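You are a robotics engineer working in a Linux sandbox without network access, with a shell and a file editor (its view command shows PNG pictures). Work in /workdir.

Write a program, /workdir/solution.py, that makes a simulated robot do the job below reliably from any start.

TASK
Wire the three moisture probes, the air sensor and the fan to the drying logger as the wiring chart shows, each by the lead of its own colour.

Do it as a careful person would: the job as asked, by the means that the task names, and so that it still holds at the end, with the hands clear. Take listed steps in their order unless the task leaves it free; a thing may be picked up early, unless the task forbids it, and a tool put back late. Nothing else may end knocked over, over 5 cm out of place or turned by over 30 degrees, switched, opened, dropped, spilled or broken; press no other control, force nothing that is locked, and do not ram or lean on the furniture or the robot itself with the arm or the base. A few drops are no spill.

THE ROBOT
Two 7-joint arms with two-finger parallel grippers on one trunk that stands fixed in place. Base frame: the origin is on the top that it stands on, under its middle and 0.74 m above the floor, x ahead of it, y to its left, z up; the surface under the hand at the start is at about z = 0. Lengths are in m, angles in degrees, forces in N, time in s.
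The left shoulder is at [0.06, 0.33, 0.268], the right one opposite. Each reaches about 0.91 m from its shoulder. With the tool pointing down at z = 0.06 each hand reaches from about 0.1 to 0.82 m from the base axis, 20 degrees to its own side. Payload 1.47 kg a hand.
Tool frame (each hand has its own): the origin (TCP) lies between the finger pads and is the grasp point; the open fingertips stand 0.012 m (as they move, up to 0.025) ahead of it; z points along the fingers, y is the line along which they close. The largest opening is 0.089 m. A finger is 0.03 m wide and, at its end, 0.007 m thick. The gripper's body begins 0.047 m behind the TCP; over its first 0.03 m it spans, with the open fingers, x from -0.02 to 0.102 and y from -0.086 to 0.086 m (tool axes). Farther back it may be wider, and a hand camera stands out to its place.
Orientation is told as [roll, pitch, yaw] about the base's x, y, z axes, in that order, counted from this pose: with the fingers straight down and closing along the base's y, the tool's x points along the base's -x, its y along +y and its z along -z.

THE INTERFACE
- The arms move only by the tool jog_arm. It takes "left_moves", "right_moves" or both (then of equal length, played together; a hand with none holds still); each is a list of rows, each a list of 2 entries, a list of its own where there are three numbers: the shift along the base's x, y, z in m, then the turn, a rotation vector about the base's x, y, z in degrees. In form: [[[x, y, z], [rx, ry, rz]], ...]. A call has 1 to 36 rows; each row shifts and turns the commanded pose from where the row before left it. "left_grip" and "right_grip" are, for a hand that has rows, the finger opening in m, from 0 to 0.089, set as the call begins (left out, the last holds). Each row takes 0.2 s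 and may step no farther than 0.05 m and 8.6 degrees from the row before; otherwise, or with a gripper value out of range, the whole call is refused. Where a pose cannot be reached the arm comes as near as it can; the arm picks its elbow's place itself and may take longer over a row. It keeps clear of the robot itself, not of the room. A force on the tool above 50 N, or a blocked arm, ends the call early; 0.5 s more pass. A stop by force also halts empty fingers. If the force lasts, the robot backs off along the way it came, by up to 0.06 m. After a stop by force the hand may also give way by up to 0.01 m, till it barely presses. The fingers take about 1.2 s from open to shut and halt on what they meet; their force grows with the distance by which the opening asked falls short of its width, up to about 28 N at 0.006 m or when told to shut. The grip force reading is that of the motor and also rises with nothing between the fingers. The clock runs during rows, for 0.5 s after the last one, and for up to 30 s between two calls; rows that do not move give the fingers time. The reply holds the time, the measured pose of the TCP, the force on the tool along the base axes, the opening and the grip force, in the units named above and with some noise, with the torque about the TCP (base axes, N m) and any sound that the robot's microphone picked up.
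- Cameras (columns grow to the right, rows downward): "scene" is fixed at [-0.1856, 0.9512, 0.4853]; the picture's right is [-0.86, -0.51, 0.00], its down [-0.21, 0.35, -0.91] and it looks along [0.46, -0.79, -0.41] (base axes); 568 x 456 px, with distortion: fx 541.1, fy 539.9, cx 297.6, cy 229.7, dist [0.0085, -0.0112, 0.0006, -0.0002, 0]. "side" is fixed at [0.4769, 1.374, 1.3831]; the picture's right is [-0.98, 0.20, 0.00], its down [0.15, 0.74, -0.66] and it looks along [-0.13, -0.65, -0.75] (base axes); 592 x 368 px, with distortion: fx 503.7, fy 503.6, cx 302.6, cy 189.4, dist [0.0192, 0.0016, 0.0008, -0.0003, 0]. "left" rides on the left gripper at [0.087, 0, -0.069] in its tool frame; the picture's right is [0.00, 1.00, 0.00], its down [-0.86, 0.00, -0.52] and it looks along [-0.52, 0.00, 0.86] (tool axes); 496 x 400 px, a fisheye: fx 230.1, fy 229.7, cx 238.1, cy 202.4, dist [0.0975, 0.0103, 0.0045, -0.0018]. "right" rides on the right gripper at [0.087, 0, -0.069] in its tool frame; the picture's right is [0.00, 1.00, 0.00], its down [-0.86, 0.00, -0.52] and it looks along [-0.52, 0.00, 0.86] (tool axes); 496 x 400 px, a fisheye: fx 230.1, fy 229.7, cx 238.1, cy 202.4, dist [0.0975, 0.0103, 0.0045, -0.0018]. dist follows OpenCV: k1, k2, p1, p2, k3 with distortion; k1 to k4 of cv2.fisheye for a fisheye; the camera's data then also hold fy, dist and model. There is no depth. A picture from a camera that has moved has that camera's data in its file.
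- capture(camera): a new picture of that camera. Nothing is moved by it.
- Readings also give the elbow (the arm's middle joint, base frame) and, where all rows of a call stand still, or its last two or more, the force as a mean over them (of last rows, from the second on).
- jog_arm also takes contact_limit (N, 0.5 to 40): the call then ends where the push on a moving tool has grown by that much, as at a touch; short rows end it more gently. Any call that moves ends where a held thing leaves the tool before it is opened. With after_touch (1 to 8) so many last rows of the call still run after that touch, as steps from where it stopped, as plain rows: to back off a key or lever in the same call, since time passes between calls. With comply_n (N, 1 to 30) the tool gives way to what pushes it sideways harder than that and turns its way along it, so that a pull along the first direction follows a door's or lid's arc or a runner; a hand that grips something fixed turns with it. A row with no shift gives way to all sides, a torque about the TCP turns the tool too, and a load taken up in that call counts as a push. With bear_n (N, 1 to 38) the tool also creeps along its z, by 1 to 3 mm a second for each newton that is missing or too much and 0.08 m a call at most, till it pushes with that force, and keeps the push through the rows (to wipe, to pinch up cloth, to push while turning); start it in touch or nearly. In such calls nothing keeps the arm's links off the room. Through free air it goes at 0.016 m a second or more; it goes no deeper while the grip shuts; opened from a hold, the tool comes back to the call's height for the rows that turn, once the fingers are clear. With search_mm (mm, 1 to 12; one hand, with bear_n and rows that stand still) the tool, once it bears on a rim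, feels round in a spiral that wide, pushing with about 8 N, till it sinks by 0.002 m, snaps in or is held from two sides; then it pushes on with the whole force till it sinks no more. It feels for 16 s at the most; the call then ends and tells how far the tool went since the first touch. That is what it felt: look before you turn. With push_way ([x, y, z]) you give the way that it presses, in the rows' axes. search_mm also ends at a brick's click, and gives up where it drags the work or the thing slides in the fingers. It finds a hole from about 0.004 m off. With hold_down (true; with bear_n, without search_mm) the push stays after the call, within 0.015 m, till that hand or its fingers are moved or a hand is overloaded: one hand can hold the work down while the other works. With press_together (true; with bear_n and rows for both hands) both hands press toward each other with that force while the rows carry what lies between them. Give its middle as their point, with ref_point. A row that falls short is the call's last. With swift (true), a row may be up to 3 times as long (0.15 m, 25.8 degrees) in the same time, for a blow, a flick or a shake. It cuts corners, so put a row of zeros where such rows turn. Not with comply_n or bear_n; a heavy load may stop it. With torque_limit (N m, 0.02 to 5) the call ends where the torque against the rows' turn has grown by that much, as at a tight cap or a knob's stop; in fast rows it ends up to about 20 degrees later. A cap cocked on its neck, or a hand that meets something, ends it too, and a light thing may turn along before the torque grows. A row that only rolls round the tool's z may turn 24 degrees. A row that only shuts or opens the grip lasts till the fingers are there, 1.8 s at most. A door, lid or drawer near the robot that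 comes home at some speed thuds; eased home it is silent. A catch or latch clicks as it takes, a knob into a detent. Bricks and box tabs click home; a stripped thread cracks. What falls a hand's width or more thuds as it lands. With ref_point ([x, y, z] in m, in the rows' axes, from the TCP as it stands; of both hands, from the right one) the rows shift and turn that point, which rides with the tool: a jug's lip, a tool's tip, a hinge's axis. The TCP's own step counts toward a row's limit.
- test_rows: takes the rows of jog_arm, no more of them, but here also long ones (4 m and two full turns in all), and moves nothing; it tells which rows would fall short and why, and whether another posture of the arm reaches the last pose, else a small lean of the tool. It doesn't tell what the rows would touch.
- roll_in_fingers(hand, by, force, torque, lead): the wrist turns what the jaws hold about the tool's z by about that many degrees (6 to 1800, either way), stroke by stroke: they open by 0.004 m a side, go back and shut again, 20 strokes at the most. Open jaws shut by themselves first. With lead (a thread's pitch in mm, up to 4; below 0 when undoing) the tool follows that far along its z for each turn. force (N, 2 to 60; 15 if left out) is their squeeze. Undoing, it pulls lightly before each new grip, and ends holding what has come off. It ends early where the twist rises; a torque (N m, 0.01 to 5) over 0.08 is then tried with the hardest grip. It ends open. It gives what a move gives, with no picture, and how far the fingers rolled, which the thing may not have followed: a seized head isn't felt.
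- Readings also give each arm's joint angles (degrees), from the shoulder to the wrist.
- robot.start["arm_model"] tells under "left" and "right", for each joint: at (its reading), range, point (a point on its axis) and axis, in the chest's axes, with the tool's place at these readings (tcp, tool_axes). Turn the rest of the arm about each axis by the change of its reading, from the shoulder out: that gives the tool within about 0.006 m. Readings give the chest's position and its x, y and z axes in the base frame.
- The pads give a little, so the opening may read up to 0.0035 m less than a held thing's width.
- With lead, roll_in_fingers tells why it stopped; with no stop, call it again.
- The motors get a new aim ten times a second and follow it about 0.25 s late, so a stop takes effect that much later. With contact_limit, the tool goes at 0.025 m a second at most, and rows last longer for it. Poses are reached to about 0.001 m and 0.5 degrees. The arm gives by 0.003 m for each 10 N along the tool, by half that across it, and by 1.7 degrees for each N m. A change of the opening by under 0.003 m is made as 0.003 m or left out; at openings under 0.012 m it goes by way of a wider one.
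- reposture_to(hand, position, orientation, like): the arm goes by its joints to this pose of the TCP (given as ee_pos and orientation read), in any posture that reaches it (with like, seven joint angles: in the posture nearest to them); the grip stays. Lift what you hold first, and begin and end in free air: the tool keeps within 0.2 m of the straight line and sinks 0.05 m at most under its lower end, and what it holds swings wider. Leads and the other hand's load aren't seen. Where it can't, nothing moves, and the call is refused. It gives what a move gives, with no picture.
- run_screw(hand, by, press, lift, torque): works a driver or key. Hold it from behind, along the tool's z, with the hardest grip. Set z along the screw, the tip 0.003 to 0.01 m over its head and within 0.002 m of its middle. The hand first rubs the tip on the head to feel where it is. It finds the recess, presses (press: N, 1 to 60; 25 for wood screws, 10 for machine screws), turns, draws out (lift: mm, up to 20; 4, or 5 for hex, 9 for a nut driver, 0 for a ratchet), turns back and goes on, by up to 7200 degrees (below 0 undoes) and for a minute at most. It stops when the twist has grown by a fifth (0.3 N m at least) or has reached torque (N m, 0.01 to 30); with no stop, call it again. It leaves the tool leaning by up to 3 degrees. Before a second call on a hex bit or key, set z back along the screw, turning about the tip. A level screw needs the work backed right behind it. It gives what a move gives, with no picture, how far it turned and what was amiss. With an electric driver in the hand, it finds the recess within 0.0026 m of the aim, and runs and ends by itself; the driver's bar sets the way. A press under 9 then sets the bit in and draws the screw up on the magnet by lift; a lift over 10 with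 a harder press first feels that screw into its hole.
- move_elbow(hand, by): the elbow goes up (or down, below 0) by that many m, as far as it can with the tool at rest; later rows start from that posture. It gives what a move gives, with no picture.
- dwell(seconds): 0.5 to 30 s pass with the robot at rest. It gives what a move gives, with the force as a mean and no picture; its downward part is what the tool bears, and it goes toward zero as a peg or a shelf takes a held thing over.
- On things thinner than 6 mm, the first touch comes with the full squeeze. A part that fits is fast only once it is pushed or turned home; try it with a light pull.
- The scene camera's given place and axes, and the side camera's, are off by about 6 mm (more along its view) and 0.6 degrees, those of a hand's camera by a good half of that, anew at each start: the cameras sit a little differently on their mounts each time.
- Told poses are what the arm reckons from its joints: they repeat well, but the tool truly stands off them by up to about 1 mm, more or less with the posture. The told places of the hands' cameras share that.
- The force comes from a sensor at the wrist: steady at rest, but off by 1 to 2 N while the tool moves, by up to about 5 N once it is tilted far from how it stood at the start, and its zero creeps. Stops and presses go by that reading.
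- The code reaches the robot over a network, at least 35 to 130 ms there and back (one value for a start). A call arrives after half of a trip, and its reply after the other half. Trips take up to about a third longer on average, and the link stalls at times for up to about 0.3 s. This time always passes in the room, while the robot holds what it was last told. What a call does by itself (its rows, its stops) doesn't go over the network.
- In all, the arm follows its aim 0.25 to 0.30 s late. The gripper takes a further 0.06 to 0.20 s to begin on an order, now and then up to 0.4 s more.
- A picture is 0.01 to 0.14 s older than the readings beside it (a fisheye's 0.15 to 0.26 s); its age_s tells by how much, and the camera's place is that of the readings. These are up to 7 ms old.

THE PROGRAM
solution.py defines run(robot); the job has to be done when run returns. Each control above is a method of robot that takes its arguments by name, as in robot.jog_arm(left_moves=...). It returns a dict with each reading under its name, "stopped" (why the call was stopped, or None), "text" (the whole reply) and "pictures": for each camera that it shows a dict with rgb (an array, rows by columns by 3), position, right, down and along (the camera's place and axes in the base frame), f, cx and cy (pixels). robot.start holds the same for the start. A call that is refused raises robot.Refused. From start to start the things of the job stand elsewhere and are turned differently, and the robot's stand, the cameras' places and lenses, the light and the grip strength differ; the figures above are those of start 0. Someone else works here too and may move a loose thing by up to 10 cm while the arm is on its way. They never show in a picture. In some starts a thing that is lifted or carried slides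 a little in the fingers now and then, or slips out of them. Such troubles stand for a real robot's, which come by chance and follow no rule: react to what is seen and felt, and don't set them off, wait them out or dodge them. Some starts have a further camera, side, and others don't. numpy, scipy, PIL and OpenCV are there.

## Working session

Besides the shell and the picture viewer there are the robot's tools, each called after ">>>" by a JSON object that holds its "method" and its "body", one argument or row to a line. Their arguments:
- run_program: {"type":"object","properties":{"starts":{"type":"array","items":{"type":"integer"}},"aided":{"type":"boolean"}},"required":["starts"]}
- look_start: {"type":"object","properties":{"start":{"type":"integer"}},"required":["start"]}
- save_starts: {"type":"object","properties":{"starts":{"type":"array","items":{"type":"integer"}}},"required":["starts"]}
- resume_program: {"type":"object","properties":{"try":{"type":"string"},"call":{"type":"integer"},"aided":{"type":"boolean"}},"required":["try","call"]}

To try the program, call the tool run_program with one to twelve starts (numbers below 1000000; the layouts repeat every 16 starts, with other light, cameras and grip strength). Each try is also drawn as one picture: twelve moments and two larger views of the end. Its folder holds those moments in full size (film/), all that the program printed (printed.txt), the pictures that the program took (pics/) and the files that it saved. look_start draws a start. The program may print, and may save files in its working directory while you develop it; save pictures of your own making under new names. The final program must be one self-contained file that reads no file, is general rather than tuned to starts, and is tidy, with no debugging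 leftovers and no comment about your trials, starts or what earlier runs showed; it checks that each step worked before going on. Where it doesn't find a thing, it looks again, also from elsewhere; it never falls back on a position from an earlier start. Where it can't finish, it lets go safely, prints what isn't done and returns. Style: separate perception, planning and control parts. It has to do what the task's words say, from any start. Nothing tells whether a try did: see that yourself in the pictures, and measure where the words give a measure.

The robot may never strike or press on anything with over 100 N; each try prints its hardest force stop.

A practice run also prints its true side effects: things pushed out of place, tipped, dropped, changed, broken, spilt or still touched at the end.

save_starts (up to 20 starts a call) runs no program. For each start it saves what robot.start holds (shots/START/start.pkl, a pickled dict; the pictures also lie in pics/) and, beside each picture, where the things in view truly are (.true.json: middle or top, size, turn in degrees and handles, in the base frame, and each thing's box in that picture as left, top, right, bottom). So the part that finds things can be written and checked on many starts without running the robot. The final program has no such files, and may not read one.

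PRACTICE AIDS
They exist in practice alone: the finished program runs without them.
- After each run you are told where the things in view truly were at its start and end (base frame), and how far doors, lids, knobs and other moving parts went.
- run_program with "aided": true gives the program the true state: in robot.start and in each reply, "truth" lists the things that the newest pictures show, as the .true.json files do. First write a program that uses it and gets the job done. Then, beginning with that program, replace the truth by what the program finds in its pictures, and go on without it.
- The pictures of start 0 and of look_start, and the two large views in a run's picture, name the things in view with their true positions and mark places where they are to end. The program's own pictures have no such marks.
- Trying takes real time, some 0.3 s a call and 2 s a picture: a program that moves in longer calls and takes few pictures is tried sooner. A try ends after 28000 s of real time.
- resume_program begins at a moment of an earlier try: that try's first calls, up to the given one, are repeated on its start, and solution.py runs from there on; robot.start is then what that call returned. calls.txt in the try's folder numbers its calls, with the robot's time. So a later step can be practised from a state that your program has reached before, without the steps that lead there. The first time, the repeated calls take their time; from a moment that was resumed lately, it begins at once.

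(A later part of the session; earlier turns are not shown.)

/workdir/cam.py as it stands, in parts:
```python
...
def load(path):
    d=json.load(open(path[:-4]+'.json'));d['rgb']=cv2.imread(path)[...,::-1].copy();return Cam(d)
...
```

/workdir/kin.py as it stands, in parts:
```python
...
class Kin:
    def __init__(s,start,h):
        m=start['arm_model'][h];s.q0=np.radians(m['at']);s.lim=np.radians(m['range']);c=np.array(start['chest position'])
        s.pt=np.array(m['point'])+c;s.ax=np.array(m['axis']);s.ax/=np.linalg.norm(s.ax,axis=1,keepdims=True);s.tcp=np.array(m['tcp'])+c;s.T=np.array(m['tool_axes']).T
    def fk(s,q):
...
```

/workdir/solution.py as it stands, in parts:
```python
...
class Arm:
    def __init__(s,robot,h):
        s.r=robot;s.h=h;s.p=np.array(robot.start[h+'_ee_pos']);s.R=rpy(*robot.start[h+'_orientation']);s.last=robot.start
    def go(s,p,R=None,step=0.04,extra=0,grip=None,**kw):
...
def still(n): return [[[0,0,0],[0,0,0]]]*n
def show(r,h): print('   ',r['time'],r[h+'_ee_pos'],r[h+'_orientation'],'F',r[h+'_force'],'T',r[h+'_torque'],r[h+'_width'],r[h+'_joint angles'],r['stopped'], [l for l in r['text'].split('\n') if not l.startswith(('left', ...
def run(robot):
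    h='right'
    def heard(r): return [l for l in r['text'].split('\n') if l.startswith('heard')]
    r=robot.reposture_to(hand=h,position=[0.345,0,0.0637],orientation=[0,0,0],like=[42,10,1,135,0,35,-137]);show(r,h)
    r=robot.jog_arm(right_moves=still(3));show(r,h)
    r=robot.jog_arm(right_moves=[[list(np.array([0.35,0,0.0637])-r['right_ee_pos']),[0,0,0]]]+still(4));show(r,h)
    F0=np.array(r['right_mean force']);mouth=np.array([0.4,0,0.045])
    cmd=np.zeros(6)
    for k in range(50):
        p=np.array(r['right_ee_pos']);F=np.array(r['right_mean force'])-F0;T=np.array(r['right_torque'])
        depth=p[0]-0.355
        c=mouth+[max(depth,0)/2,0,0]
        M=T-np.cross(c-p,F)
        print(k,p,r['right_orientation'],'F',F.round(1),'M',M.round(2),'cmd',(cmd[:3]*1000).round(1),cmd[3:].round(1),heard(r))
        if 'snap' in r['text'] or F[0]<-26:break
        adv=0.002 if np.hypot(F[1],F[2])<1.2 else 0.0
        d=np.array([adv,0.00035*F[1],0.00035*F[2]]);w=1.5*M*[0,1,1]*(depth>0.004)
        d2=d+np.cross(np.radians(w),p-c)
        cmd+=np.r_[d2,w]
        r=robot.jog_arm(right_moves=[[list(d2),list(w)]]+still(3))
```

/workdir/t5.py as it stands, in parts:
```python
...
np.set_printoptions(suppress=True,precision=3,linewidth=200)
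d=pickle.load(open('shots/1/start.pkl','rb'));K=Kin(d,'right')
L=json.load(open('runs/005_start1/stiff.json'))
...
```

View /workdir/runs/006_start1/film.png

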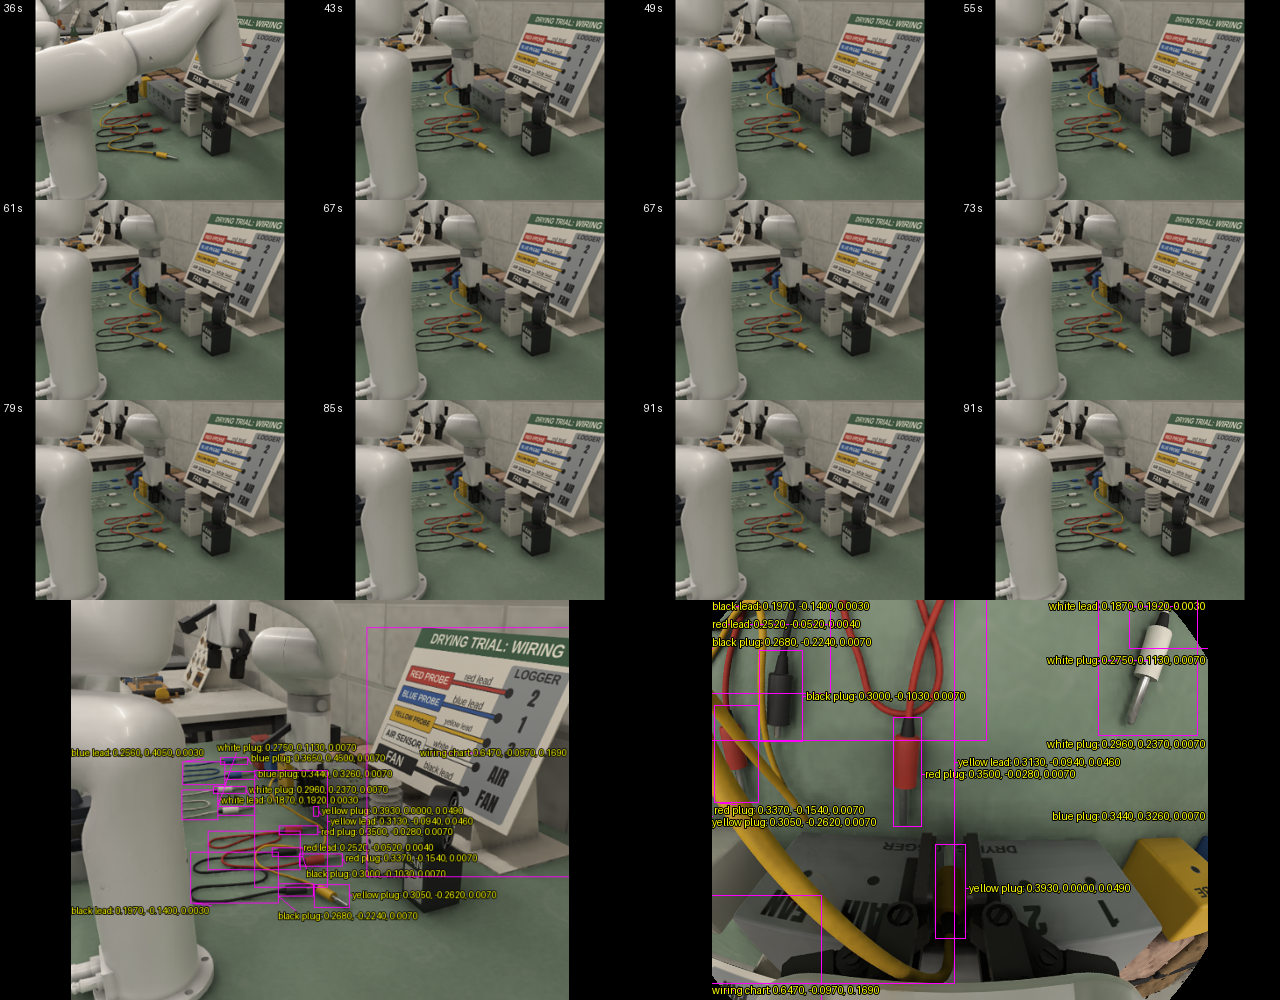

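```bash
cd /workdir; mkdir -p src; cat > src/kinem.py <<'E'
# ----------------------------------------------------------------------------
# Geometry and kinematics
# ----------------------------------------------------------------------------
FINGERS_DOWN = np.diag([-1.0, 1.0, -1.0])
UP = np.array([0.0, 0.0, 1.0])


def from_angles(roll, pitch, yaw):
    return Rotation.from_euler("xyz", [roll, pitch, yaw], degrees=True).as_matrix() @ FINGERS_DOWN


def to_angles(axes):
    return Rotation.from_matrix(axes @ FINGERS_DOWN).as_euler("xyz", degrees=True)


def turn_between(start, end):
    """Rotation vector (degrees, base axes) that takes one set of axes to another."""
    return Rotation.from_matrix(end @ start.T).as_rotvec(degrees=True)


def turned(vector_deg):
    return Rotation.from_rotvec(vector_deg, degrees=True).as_matrix()


def heading(yaw):
    return np.array([math.cos(math.radians(yaw)), math.sin(math.radians(yaw)), 0.0])


def wrap(angle):
    return (angle + 180.0) % 360.0 - 180.0


@dataclass
class Pose:
    p: np.ndarray
    R: np.ndarray

    def shifted(self, by):
        return Pose(self.p + np.asarray(by, float), self.R)

    def at_height(self, z):
        return Pose(np.array([self.p[0], self.p[1], z]), self.R)

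    def towards(self, other, share):
        return Pose(self.p + share * (other.p - self.p), turned(share * turn_between(self.R, other.R)) @ self.R)

    def place(self, points):
        return np.asarray(points) @ self.R.T + self.p


def tool_pose(position, yaw=0.0, lean=0.0):
    """Fingers down, the camera behind the heading `yaw`, the hand leaning back by `lean`."""
    return Pose(np.array(position, float), from_angles(0.0, -lean, yaw))


def subdivide(corners, step=0.04, turn=8.0):
    """Poses along the straight legs between the corners, without the first corner."""
    poses = []
    for a, b in zip(corners, corners[1:]):
        n = max(1, math.ceil(np.linalg.norm(b.p - a.p) / step), math.ceil(np.linalg.norm(turn_between(a.R, b.R)) / turn))
        poses += [a.towards(b, k / n) for k in range(1, n + 1)]
    return poses


class Chain:
    """One arm's joints. Angles are in radians; the methods work on many postures at once."""

    def __init__(self, start, side):
        model = start["arm_model"][side]
        chest, axes = np.array(start["chest position"]), np.array(start["chest axes"])
        self.rest = np.radians(model["at"])
        self.low, self.high = np.radians(model["range"]).T
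        self.points = np.array(model["point"]) @ axes + chest
        self.axes = np.array(model["axis"]) @ axes
        self.axes /= np.linalg.norm(self.axes, axis=1, keepdims=True)
        self.tcp = np.array(model["tcp"]) @ axes + chest
        self.tool = (np.array(model["tool_axes"]) @ axes).T
        self.cross = np.cross(np.eye(3), self.axes[:, None, :])
        self.shoulder = self.points[0]
        self.seeds = np.random.default_rng(0).uniform(-1, 1, (160, 7)) * [1.8, 0.8, 1.4, 0.8, 3.0, 1.2, 3.0]
        self.seeds[:, 3] += 2.2

    def forward(self, q):
        n = len(q)
        R, t = np.tile(np.eye(3), (n, 1, 1)), np.zeros((n, 3))
        points, axes = np.empty((n, 7, 3)), np.empty((n, 7, 3))
        for i, K in enumerate(self.cross):
            points[:, i], axes[:, i] = R @ self.points[i] + t, R @ self.axes[i]
            angle = (q[:, i] - self.rest[i])[:, None, None]
            R = R @ (np.eye(3) + np.sin(angle) * K + (1 - np.cos(angle)) * (K @ K))
            t = points[:, i] - R @ self.points[i]
        return R @ self.tcp + t, R @ self.tool, points, axes

    def solve(self, position, orientation, q, rounds=25):
        """The postures next to q that reach the pose(s), and which of them do."""
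        margin = math.radians(5.0)
        q = np.clip(q, self.low + margin, self.high - margin)
        for k in range(rounds + 1):
            p, R, points, axes = self.forward(q)
            twist = Rotation.from_matrix(orientation @ R.transpose(0, 2, 1)).as_rotvec()
            error = np.hstack([position - p, 0.3 * twist])
            size = np.linalg.norm(error, axis=1)
            if k == rounds or size.max() < 1e-4:
                return q, size < 5e-4
            J = np.concatenate([np.cross(axes, p[:, None] - points), 0.3 * axes], axis=2)
            step = (J @ np.linalg.solve(J.transpose(0, 2, 1) @ J + 1e-4 * np.eye(6), error[..., None]))[..., 0]
            step *= np.minimum(1.0, 0.5 / (np.abs(step).max(axis=1, keepdims=True) + 1e-9))
            q = np.clip(q + step, self.low + margin, self.high - margin)

    def awkwardness(self, q):
        """Grows as the elbow sinks, a joint nears its stop or the wrist straightens."""
        room = np.degrees(np.minimum(q - self.low, self.high - q))
        comfort = np.array([50.0, 25.0, 50.0, 12.0, 20.0, 20.0, 25.0])
        stops = (np.clip(1 - room / comfort, 0, 1) ** 2).sum(axis=1)
        elbow = np.clip(self.shoulder[2] + 0.29 - self.forward(q)[2][:, 3, 2], 0, None)
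        straight = np.clip(1 - np.abs(q[:, 5]) / 0.3, 0, 1)
        return 2.0 * stops + 6.0 * elbow + 0.6 * straight + 0.1 * q[:, 2] ** 2 + 0.2 * (q[:, 5] < 0)

    def postures(self, pose):
        """Various postures for a pose, and how awkward each is."""
        q, reached = self.solve(pose.p, pose.R, self.seeds, 35)
        return q[reached], self.awkwardness(q[reached])

    def follow(self, poses, first, last):
        """A smooth run of postures through the poses that blends `first` into `last`, or None."""
        share = np.linspace(0, 1, len(poses) + 1)[1:, None]
        q, reached = self.solve(np.array([a.p for a in poses]), np.array([a.R for a in poses]),
                                first + share * (last - first))
        smooth = np.abs(np.diff(np.vstack([first, q]), axis=0)).max() < 0.6
        return q if reached.all() and smooth else None
E
cat > src/head.py <<'E'
import math
from dataclasses import dataclass, field

import cv2
import numpy as np
from scipy import ndimage
from scipy.optimize import least_squares
from scipy.spatial.transform import Rotation

E
cat src/head.py src/kinem.py > k2.py; cat > t6.py <<'E'
from k2 import *
import pickle,time
np.set_printoptions(suppress=True,precision=3,linewidth=200)
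d=pickle.load(open('shots/1/start.pkl','rb'));C=Chain(d,'right')
def plan(a,b):
    qa,ca=C.postures(a);qb,cb=C.postures(b)
    if not len(qa) or not len(qb):return None
    cost=ca[:,None]+cb[None]+0.25*np.linalg.norm(qa[:,None]-qb[None],axis=2)
    poses=subdivide([a,b])
    for n,k in enumerate(np.argsort(cost.ravel())[:40]):
        i,j=divmod(k,len(qb));q=C.follow(poses,qa[i],qb[j])
        if q is not None:return n,cost[i,j],np.degrees(qa[i]).round(),np.degrees(qb[j]).round(),C.forward(q)[2][:,3,2].min()
for lean in (0,20):
  for ya,yaw,yb in [(-.29,-6,0),(-.72,-30,-.3),(-.72,20,-.11),(-.42,0,.19),(-.55,10,-.63),(-.2,0,-.33),(0.1,-90,-.33),(-.3,90,-.5),(-.33,170,-.33)]:
    t=time.time();print(lean,ya,yaw,yb,plan(tool_pose([.31,ya,.08],yaw,lean),tool_pose([.34,yb,.08],0,lean)),round(time.time()-t,2))
E
python3 t6.py
```

```text
0 -0.29 -6 0 (0, np.float64(0.45248301796403834), array([  28.,  -30.,  -24.,  170.,  -19.,   39., -152.]), array([  49.,    7.,    0.,  136.,   -0.,   37., -130.]), np.float64(0.5524302348712721)) 0.09
0 -0.72 -30 -0.3 (0, np.float64(0.9121405875458422), array([-57.,  12.,  -1., 129.,   0.,  39., 152.]), array([-47., -37.,  61., 163.,  45.,  47., 153.]), np.float64(0.5182058099741813)) 0.09
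0 -0.72 20 -0.11 None 0.46
0 -0.42 0 0.19 None 0.46
0 -0.55 10 -0.63 (0, np.float64(0.0972987718907469), array([-41., -10.,  -0., 156.,  -0.,  34., 129.]), array([-45.,   3.,  -2., 140.,   0.,  36., 133.]), np.float64(0.5574959250469013)) 0.09
0 -0.2 0 -0.33 (0, np.float64(0.4624053330552578), array([  50.,  -23.,  -25.,  165.,  -16.,   37., -141.]), array([  42.,  -30.,  -48.,  164.,  -34.,   42., -156.]), np.float64(0.5402880365809608)) 0.09
0 0.1 -90 -0.33 (0, np.float64(1.0991404121380375), array([ 70.,  17., -10., 121.,   5.,  41., -33.]), array([  42.,  -30.,  -48.,  164.,  -34.,   42., -156.]), np.float64(0.5402880365809607)) 0.1
0 -0.3 90 -0.5 (0, np.float64(0.4021062048864045), array([  8., -29.,  -2., 171.,  -1.,  38.,  98.]), array([-25., -11.,  -6., 157.,  -2.,  34., 150.]), np.float64(0.5504514448596682)) 0.09
0 -0.33 170 -0.33 (0, np.float64(1.1000101023284645), array([ -5., -29.,   6., 171.,   5.,  38.,   7.]), array([-45., -31.,  51., 164.,  36.,  43., 154.]), np.float64(0.5363540003315972)) 0.09
20 -0.29 -6 0 (35, np.float64(0.9587053266324719), array([ 40., -15.,  -8., 162., 139., -22.,  75.]), array([ 63.,  23.,   1., 115., 148., -37.,  89.]), np.float64(0.5159630113901262)) 0.17
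20 -0.72 -30 -0.3 None 0.44
20 -0.72 20 -0.11 None 0.46
20 -0.42 0 0.19 None 0.48
20 -0.55 10 -0.63 (0, np.float64(0.08982721725839839), array([-46., -14.,  -0., 163.,  41.,  25.,  88.]), array([-48.,  -1.,  -1., 149.,  41.,  24.,  94.]), np.float64(0.5616469246459626)) 0.09
20 -0.2 0 -0.33 (0, np.float64(0.6351717453868236), array([ 63.,  -6., -12., 155., 136., -25.,  91.]), array([ 53., -16., -37., 159., 133., -21.,  59.]), np.float64(0.561102071853656)) 0.09
20 0.1 -90 -0.33 None 0.43
20 -0.3 90 -0.5 (0, np.float64(0.30730713963460077), array([-12., -26.,   7., 169.,  34.,  44.,  58.]), array([-39., -18.,  10., 168.,  47.,  17., 107.]), np.float64(0.5520921922215146)) 0.09
20 -0.33 170 -0.33 None 0.51
```

```bash
cd /workdir; python3 - <<'E'
s=open('src/kinem.py').read()
i=s.index('    def postures(')
s=s[:i]+'''    def eased(self, pose, q, stride):
        """Each posture swivelled by at most `stride` to wherever it is least awkward."""
        p, _, points, axes = self.forward(q)
        swivel = np.linalg.svd(np.concatenate([np.cross(axes, p[:, None] - points), axes], axis=2))[0][:, :, 6]
        tries, reached = self.solve(pose.p, pose.R, np.vstack([q, q + stride * swivel, q - stride * swivel]), 4)
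        cost = np.where(reached, self.awkwardness(tries), np.inf).reshape(3, -1)
        cost[1:] += 0.1 * stride
        best, each = cost.argmin(axis=0), np.arange(len(q))
        return tries.reshape(3, -1, 7)[best, each], cost[best, each]

    def postures(self, pose):
        """Distinct postures for a pose."""
        q, reached = self.solve(pose.p, pose.R, self.seeds, 30)
        q = q[reached]
        for stride in (0.4, 0.2) if len(q) else ():
            q = self.eased(pose, q, stride)[0]
        return q[np.unique(np.round(q / 0.35), axis=0, return_index=True)[1]]

    def track(self, poses, q):
        """From one of the postures q at poses[0], the least awkward smooth run through all: (run, cost)."""
        if not len(q):
            return None, np.inf
        runs, worst = q[:, None], self.awkwardness(q)
        total = worst.copy()
        for pose in poses[1:]:
            q, cost = self.eased(pose, self.solve(pose.p, pose.R, runs[:, -1], 6)[0], 0.15)
            jump = np.abs(q - runs[:, -1]).max(axis=1)
            keep = np.isfinite(cost) & (jump < 0.6)
            if not keep.any():
                return None, np.inf
            runs = np.concatenate([runs, q[:, None]], axis=1)[keep]
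            worst, total = np.maximum(worst, cost)[keep], (total + cost + jump)[keep]
        score = 0.5 * worst + 0.5 * total / len(poses)
        return runs[score.argmin()], score.min()

    def route(self, poses):
        """The best smooth run through the poses, with a free choice of the first posture: (run, cost)."""
        ahead, cost = self.track(poses, self.postures(poses[0]))
        if cost < 0.6:
            return ahead, cost
        back, back_cost = self.track(poses[::-1], self.postures(poses[-1]))
        return (back[::-1], back_cost) if back_cost < cost else (ahead, cost)
'''
open('src/kinem.py','w').write(s)
E
cat src/head.py src/kinem.py > k2.py; cat > t6.py <<'E'
from k2 import *
import pickle,time
np.set_printoptions(suppress=True,precision=3,linewidth=200)
d=pickle.load(open('shots/1/start.pkl','rb'));C=Chain(d,'right')
def plan(a,b):
    q,c=C.route([a]+subdivide([a,b]))
    if q is not None:return round(float(c),2),np.degrees(q[0]).round(),np.degrees(q[-1]).round(),float(C.forward(q)[2][:,3,2].min().round(2))
for lean in (0,20):
  for ya,yaw,yb in [(-.29,-6,0),(-.72,-30,-.3),(-.72,20,-.11),(-.42,0,.19),(-.55,10,-.63),(-.2,0,-.33),(0.1,-90,-.33),(-.3,90,-.5),(-.33,170,-.33)]:
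    t=time.time();print(lean,ya,yaw,yb,plan(tool_pose([.31,ya,.08],yaw,lean),tool_pose([.34,yb,.08],0,lean)),round(time.time()-t,2))
E
python3 t6.py
```

```text
0 -0.29 -6 0 (0.12, array([  28.,  -30.,  -24.,  170.,  -19.,   39., -152.]), array([  55.,    7.,   -6.,  136.,    1.,   37., -131.]), 0.55) 0.09
0 -0.72 -30 -0.3 (0.33, array([-61.,  12.,   4., 129.,  -1.,  39., 154.]), array([-44., -34.,  57., 163.,  41.,  45., 156.]), 0.53) 0.1
0 -0.72 20 -0.11 (0.74, array([ -37.,   41.,  -32.,   91., -155.,  -56.,  -97.]), array([  74.,   24.,  -45.,  120., -156.,  -45.,   14.]), 0.46) 0.28
0 -0.42 0 0.19 (0.63, array([  38.,  -51.,  -67.,  164.,  -57.,   58., -159.]), array([  72.,   33.,  -12.,   97.,    8.,   51., -124.]), 0.47) 0.25
0 -0.55 10 -0.63 (0.04, array([-41., -10.,  -0., 156.,  -0.,  34., 129.]), array([-44.,   3.,  -3., 140.,   0.,  36., 133.]), 0.56) 0.07
0 -0.2 0 -0.33 (0.28, array([  66.,  -27.,  -44.,  164.,  -30.,   40., -131.]), array([  46.,  -32.,  -52.,  164.,  -37.,   43., -153.]), 0.53) 0.07
0 0.1 -90 -0.33 (0.27, array([ 95.,  21., -37., 121.,  19.,  43., -43.]), array([  43.,  -30.,  -49.,  164.,  -35.,   42., -155.]), 0.53) 0.13
0 -0.3 90 -0.5 (0.1, array([  8., -29.,  -2., 171.,  -1.,  38.,  98.]), array([-26., -11.,  -6., 157.,  -2.,  34., 150.]), 0.55) 0.09
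0 -0.33 170 -0.33 (0.31, array([ -5., -29.,   6., 171.,   5.,  38.,   7.]), array([-37., -27.,  42., 165.,  28.,  40., 160.]), 0.55) 0.16
20 -0.29 -6 0 (0.41, array([ 39., -15.,  -7., 162., 139., -22.,  75.]), array([ 52.,  24.,  15., 116., 140., -39.,  97.]), 0.52) 0.07
20 -0.72 -30 -0.3 (0.4, array([ -63.,   23.,   -5.,  113., -152.,  -31.,  -60.]), array([ -47.,  -17.,   41.,  157., -139.,  -20.,  -43.]), 0.52) 0.12
20 -0.72 20 -0.11 (0.63, array([ -65.,   37.,   -8.,   96., -148.,  -53., -112.]), array([ -62.,  -29.,   96.,  136., -144.,  -28.,    9.]), 0.47) 0.29
20 -0.42 0 0.19 (1.0, array([ 41., -27., -51., 160., 134., -23.,  30.]), array([ 68.,  61.,   6.,  50., 153., -65.,  81.]), 0.36) 0.28
20 -0.55 10 -0.63 (0.03, array([-47., -14.,   1., 163.,  42.,  26.,  87.]), array([-49.,  -1.,  -0., 149.,  41.,  24.,  94.]), 0.56) 0.07
20 -0.2 0 -0.33 (0.28, array([ 63.,  -6., -12., 155., 136., -25.,  91.]), array([ 56., -17., -39., 159., 130., -22.,  62.]), 0.56) 0.08
20 0.1 -90 -0.33 (0.86, array([ 73.,  30., -12., 101.,  -4.,  67., -25.]), array([  39.,  -49.,  -62.,  176.,  -78.,   36., -132.]), 0.48) 0.21
20 -0.3 90 -0.5 (0.12, array([-17., -26.,  13., 169.,  37.,  45.,  55.]), array([-41., -18.,  12., 167.,  48.,  18., 106.]), 0.55) 0.1
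20 -0.33 170 -0.33 (0.83, array([-14., -11.,  12., 154.,   6.,  57.,   3.]), array([-39., -49.,  62., 176.,  78.,  36., 132.]), 0.48) 0.31
```

```bash
cd /workdir; cat > exl2.py <<'E'
def still(n): return [[[0,0,0],[0,0,0]]]*n
def heard(r): return [l for l in r['text'].split('\n') if l.startswith('heard')]
class Arm:
    def __init__(s,robot,h):
        s.r=robot;s.h=h;s.last=robot.start
        import pickle
        s.C=Chain(robot.start if 'arm_model' in robot.start else MODEL,h);s.aim=s.pose()
    def pose(s): return Pose(np.array(s.last[s.h+'_ee_pos']),from_angles(*s.last[s.h+'_orientation']))
    def q(s): return np.radians(s.last[s.h+'_joint angles'])
    def show(s,t=''):
        r=s.last;h=s.h
        print(t,h,r['time'],r[h+'_ee_pos'],r[h+'_orientation'],'F',r.get(h+'_mean force',r[h+'_force']),r[h+'_width'],np.round(r[h+'_joint angles']).astype(int).tolist(),(r['stopped'] or '')[:50],heard(r))
    def jog(s,corners,rest=0,grip=None,step=0.04,**kw):
        ps=[s.aim]+subdivide([s.aim]+corners,step)
        rows=[[(b.p-a.p).tolist(),turn_between(a.R,b.R).tolist()] for a,b in zip(ps,ps[1:])]+still(rest)
        a={s.h+'_moves':rows,**kw}
        if grip is not None:a[s.h+'_grip']=grip
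        s.last=s.r.jog_arm(**a);s.aim=s.pose() if s.last['stopped'] else ps[-1];s.show('jog');return s.last
    def repost(s,pose,q):
        s.last=s.r.reposture_to(hand=s.h,position=pose.p.tolist(),orientation=to_angles(pose.R).tolist(),like=np.degrees(q).tolist());s.aim=pose;s.show('rep');print('      wanted',np.degrees(q).round().astype(int).tolist())
    def carry(s,corners):
        poses=[s.aim]+subdivide([s.aim]+corners);run,c=s.C.track(poses,s.q()[None]);print('carry cost',c)
        i=0
        while i<len(poses)-1:
            for j in range(len(poses)-1,i,-1):
                p=s.C.forward(np.linspace(run[i],run[j],j-i+1))[0]
                if np.abs(p-[a.p for a in poses[i:j+1]]).max()<0.012:break
            s.repost(poses[j],run[j]);i=j
    def snap(s): return s.r.capture(camera=s.h)
    def insert(s,mouth,x_touch,gm=1.5,fmax=26):
        h=s.h;r=s.last;F0=np.array(r[h+'_mean force']);cmd=np.zeros(6)
        for k in range(50):
            p=np.array(r[h+'_ee_pos']);F=np.array(r[h+'_mean force'])-F0;T=np.array(r[h+'_torque'])
            depth=p[0]-x_touch
            c=np.array(mouth)+[max(depth,0)/2,0,0]
            M=T-np.cross(c-p,F)
            print(k,'d',round(depth*1000,1),(p*1000).round(1),r[h+'_orientation'],'F',F.round(1),'M',M.round(2),'cmd',(cmd[:3]*1000).round(1),cmd[3:].round(1),heard(r))
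            if 'snap' in r['text'] or F[0]<-fmax:break
            adv=0.002 if np.hypot(F[1],F[2])<1.5 else 0.0
            d=np.array([adv,0.00035*F[1],0.00035*F[2]]);w=gm*M*[0,1,1]*(depth>0.004)
            d2=d+np.cross(np.radians(w),p-c)
            cmd+=np.r_[d2,w];s.aim=Pose(s.aim.p+d2,turned(w)@s.aim.R)
            r=s.last=s.r.jog_arm(**{h+'_moves':[[list(d2),list(w)]]+still(3)})
np.set_printoptions(suppress=True)
E
python3 -c "
import pickle;d=pickle.load(open('shots/1/start.pkl','rb'));print('MODEL=',{k:d[k] for k in ['arm_model','chest position','chest axes']})" >> exl2.py
cat src/head.py src/kinem.py exl2.py - > solution.py <<'E'
def run(robot):
    L=Arm(robot,'left');R=Arm(robot,'right')
    L.jog([tool_pose([0.25,0.3,0.3])])
    a=tool_pose([0.324,-0.2905,0.1],-6);b=tool_pose([0.33,0,0.08])
    q,c=R.C.route([a]+subdivide([a,b]))
    R.repost(a.at_height(0.25),R.C.solve(a.at_height(0.25).p,a.R,q[:1])[0][0])
    R.jog([a.at_height(0.03)],grip=0.024)
    R.jog([a.at_height(0.02)],contact_limit=3)
    R.jog([a.at_height(0.026)],grip=0,rest=5)
    R.jog([a.at_height(0.08)])
    R.carry([b])
    R.jog([tool_pose([0.35,0,0.0637])],rest=3)
    R.insert([0.4,0,0.045],0.355)
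    R.jog([R.pose()],rest=0)
    R.jog([R.aim],rest=3,grip=0.024)
    R.jog([R.aim.shifted([-0.02,0,0.06])],rest=2);R.snap()
    # black plug, leaning
    e=heading(-15);c=np.array([0.267,-0.225,0])
    a=tool_pose(c-0.010*e+[0,0,0.1],-15,20);b=tool_pose([0.35,-0.32,0.09],0,20)
    q,c=R.C.route([a]+subdivide([a,b]))
    R.jog([R.aim.at_height(0.25)])
    R.repost(a.at_height(0.25),R.C.solve(a.at_height(0.25).p,a.R,q[:1])[0][0])
    R.jog([a.at_height(0.06)],grip=0.024,rest=2);R.snap()
    R.jog([a.at_height(0.035)])
    R.jog([a.at_height(0.02)],contact_limit=3);z=R.aim.p[2]+0.0005
    R.jog([a.at_height(z)],grip=0,rest=5);R.snap()
    R.jog([a.at_height(0.09)],rest=2);R.snap()
    R.carry([b])
    R.jog([tool_pose([0.35,-0.32,0.045+z-0.00725],0,20)],rest=3);R.snap()
    R.jog([tool_pose([0.362,-0.32,0.045+z-0.00725],0,20)],rest=3);R.snap()
    R.insert([0.4,-0.32,0.045],0.4-0.0095-0.025)
    R.snap()
    R.jog([R.pose()],rest=0)
    R.jog([R.aim],rest=3,grip=0.024)
    R.jog([R.aim.shifted([-0.04,0,0.06])],rest=2);R.snap()
E
```

```text
(no output)
```

>>> {"method": "run_program", "body": {
  "starts": [1]
}}

```text
start 1: the program ran to its end; ended at 136 s after 91 calls; force stops 0; side effects: none; picture: runs/007_start1/film.png
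truly, at the start (base frame, m): blue lead middle [0.256, 0.405, 0.003]; blue plug middle [0.365, 0.45, 0.007], turned -100.0 degrees; blue plug middle [0.344, 0.326, 0.007], turned -100.0 degrees; white lead middle [0.187, 0.192, 0.003]; white plug middle [0.296, 0.237, 0.007], turned -100.0 degrees; white plug middle [0.275, 0.113, 0.007], turned -100.0 degrees; red lead middle [0.252, -0.052, 0.004]; red plug middle [0.35, -0.028, 0.007], turned -96.0 degrees; red plug middle [0.337, -0.154, 0.007], turned -96.0 degrees; black lead middle [0.197, -0.14, 0.003]; black plug middle [0.3, -0.103, 0.007], turned -105.0 degrees; black plug middle [0.267, -0.225, 0.007], turned -105.0 degrees; yellow lead middle [0.231, -0.345, 0.003]; yellow plug middle [0.337, -0.292, 0.007], turned -96.0 degrees; yellow plug middle [0.324, -0.418, 0.007], turned -96.0 degrees; wiring chart middle [0.647, -0.097, 0.169], turned -89.0 degrees
truly, at the end (base frame, m): blue lead middle [0.256, 0.405, 0.003]; blue plug middle [0.365, 0.45, 0.007], turned -100.0 degrees; blue plug middle [0.344, 0.326, 0.007], turned -100.0 degrees; white lead middle [0.187, 0.192, 0.003]; white plug middle [0.296, 0.237, 0.007], turned -100.0 degrees; white plug middle [0.275, 0.113, 0.007], turned -100.0 degrees; red lead middle [0.252, -0.052, 0.004]; red plug middle [0.35, -0.028, 0.007], turned -96.0 degrees; red plug middle [0.338, -0.153, 0.007], turned -96.0 degrees; black lead middle [0.195, -0.138, 0.003]; black plug middle [0.3, -0.103, 0.007], turned -105.0 degrees; black plug middle [0.267, -0.193, 0.007], turned -85.0 degrees; yellow lead middle [0.273, -0.159, 0.012]; yellow plug middle [0.394, 0.0, 0.045], turned -90.0 degrees; yellow plug middle [0.316, -0.37, 0.007], turned -144.0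 degrees; wiring chart middle [0.647, -0.097, 0.169], turned -89.0 degrees
7, 0.1] F [-9.1  0.3  1.6] M [-0.01 -0.02 -0.01] cmd [19.9  0.2  1. ] [ 0.  -0.1  0.1] []
12 d 12.7 [ 378.2 -319.7   69.1] [-0.1, -19.6, 0.1] F [-7.8  0.6 -1.6] M [-0.02 -0.08 -0.01] cmd [19.9  0.3  1.5] [ 0.  -0.2  0. ] []
13 d 12.7 [ 378.2 -319.7   69. ] [-0.1, -19.7, 0.0] F [-9.5  0.2  1.7] M [-0.01 -0.06 -0.  ] cmd [19.9  0.6  0.9] [ 0.  -0.3  0. ] []
14 d 12.7 [ 378.2 -319.7   69.1] [-0.1, -19.7, 0.0] F [-5.7 -0.5 -2.5] M [ 0.   -0.03  0.01] cmd [19.8  0.6  1.5] [ 0.  -0.4  0. ] []
15 d 12.7 [ 378.2 -319.7   69.1] [-0.1, -19.7, 0.0] F [-9.5  0.2  1.7] M [ 0.   -0.04  0.01] cmd [19.8  0.5  0.5] [ 0.  -0.4  0. ] []
16 d 12.7 [ 378.2 -319.7   69.1] [-0.1, -19.7, 0.0] F [-9.5  0.2  1.7] M [ 0.02 -0.07  0.02] cmd [19.8  0.5  1.1] [ 0.  -0.5  0. ] []
17 d 12.5 [ 378.  -319.7   68.9] [-0.1, -20.1, 0.1] F [-8.2  0.7 -1.9] M [ 0.03 -0.1   0.  ] cmd [19.7  0.6  1.6] [ 0.  -0.6  0.1] []
18 d 12.5 [ 378.  -319.7   68.8] [-0.2, -20.3, 0.1] F [-7.4 -0.3  0.4] M [-0.  -0.1 -0. ] cmd [19.7  0.9  0.9] [ 0.  -0.7  0.1] []
19 d 12.6 [ 378.1 -319.6   68.9] [-0.3, -20.1, 0.1] F [-13.1   0.1   3.2] M [-0.02 -0.09 -0.01] cmd [21.6  0.8  0.9] [ 0.  -0.9  0.1] []
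20 d 12.6 [ 378.1 -319.6   68.9] [-0.2, -20.0, 0.1] F [-11.6   0.6  -0. ] M [-0.03 -0.11 -0.  ] cmd [21.6  0.8  2. ] [ 0.  -1.   0.1] []
21 d 12.6 [ 378.1 -319.6   68.9] [-0.4, -20.1, 0.2] F [-16.7   0.6   1.8] M [-0.   -0.12  0.01] cmd [23.5  1.   1.9] [ 0.  -1.2  0.1] []
22 d 12.5 [ 378.  -319.7   68.8] [-0.1, -20.3, 0.1] F [-15.2   0.4  -0.9] M [ 0.01 -0.16  0.01] cmd [23.4  1.2  2.5] [ 0.  -1.4  0.1] []
23 d 12.5 [ 378.  -319.7   68.8] [-0.1, -20.2, 0.1] F [-18.4  -0.3   0.9] M [ 0.02 -0.13  0.02] cmd [25.3  1.3  2. ] [ 0.  -1.6  0.1] []
24 d 12.5 [ 378.  -319.7   68.7] [-0.1, -20.5, 0.2] F [-23.4   0.8   3.5] M [ 0.09 -0.16  0.02] cmd [27.2  1.2  2.3] [ 0.  -1.8  0.1] []
25 d 12.5 [ 378.  -319.7   68.7] [-0.1, -20.4, 0.2] F [-22.    0.6   0.7] M [-0.   -0.14 -0.  ] cmd [27.2  1.5  3.4] [ 0.  -2.   0.2] []
26 d 12.5 [ 378.  -319.7   68.7] [-0.1, -20.5, 0.2] F [-26.8   1.3   3.4] M [ 0.04 -0.11  0.03] cmd [29.1  1.7  3.5] [ 0.  -2.2  0.2] []
jog right 131.9 [0.3779, -0.3197, 0.0686] [-0.1, -20.5, 0.2] F [-0.7, 0.1, -0.2] 0.0 [91, -19, -70, 158, 108, -26, 85]  []
jog right 134.0 [0.3776, -0.3197, 0.0686] [-0.1, -20.5, 0.1] F [-1.17, 0.38, -0.06] 0.024 [91, -19, -70, 158, 108, -26, 85]  []
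jog right 135.5 [0.3379, -0.3195, 0.1282] [-0.1, -20.5, 0.2] F [-0.81, -0.24, 0.96] 0.024 [81, -40, -51, 160, 117, -47, 77]  []
```

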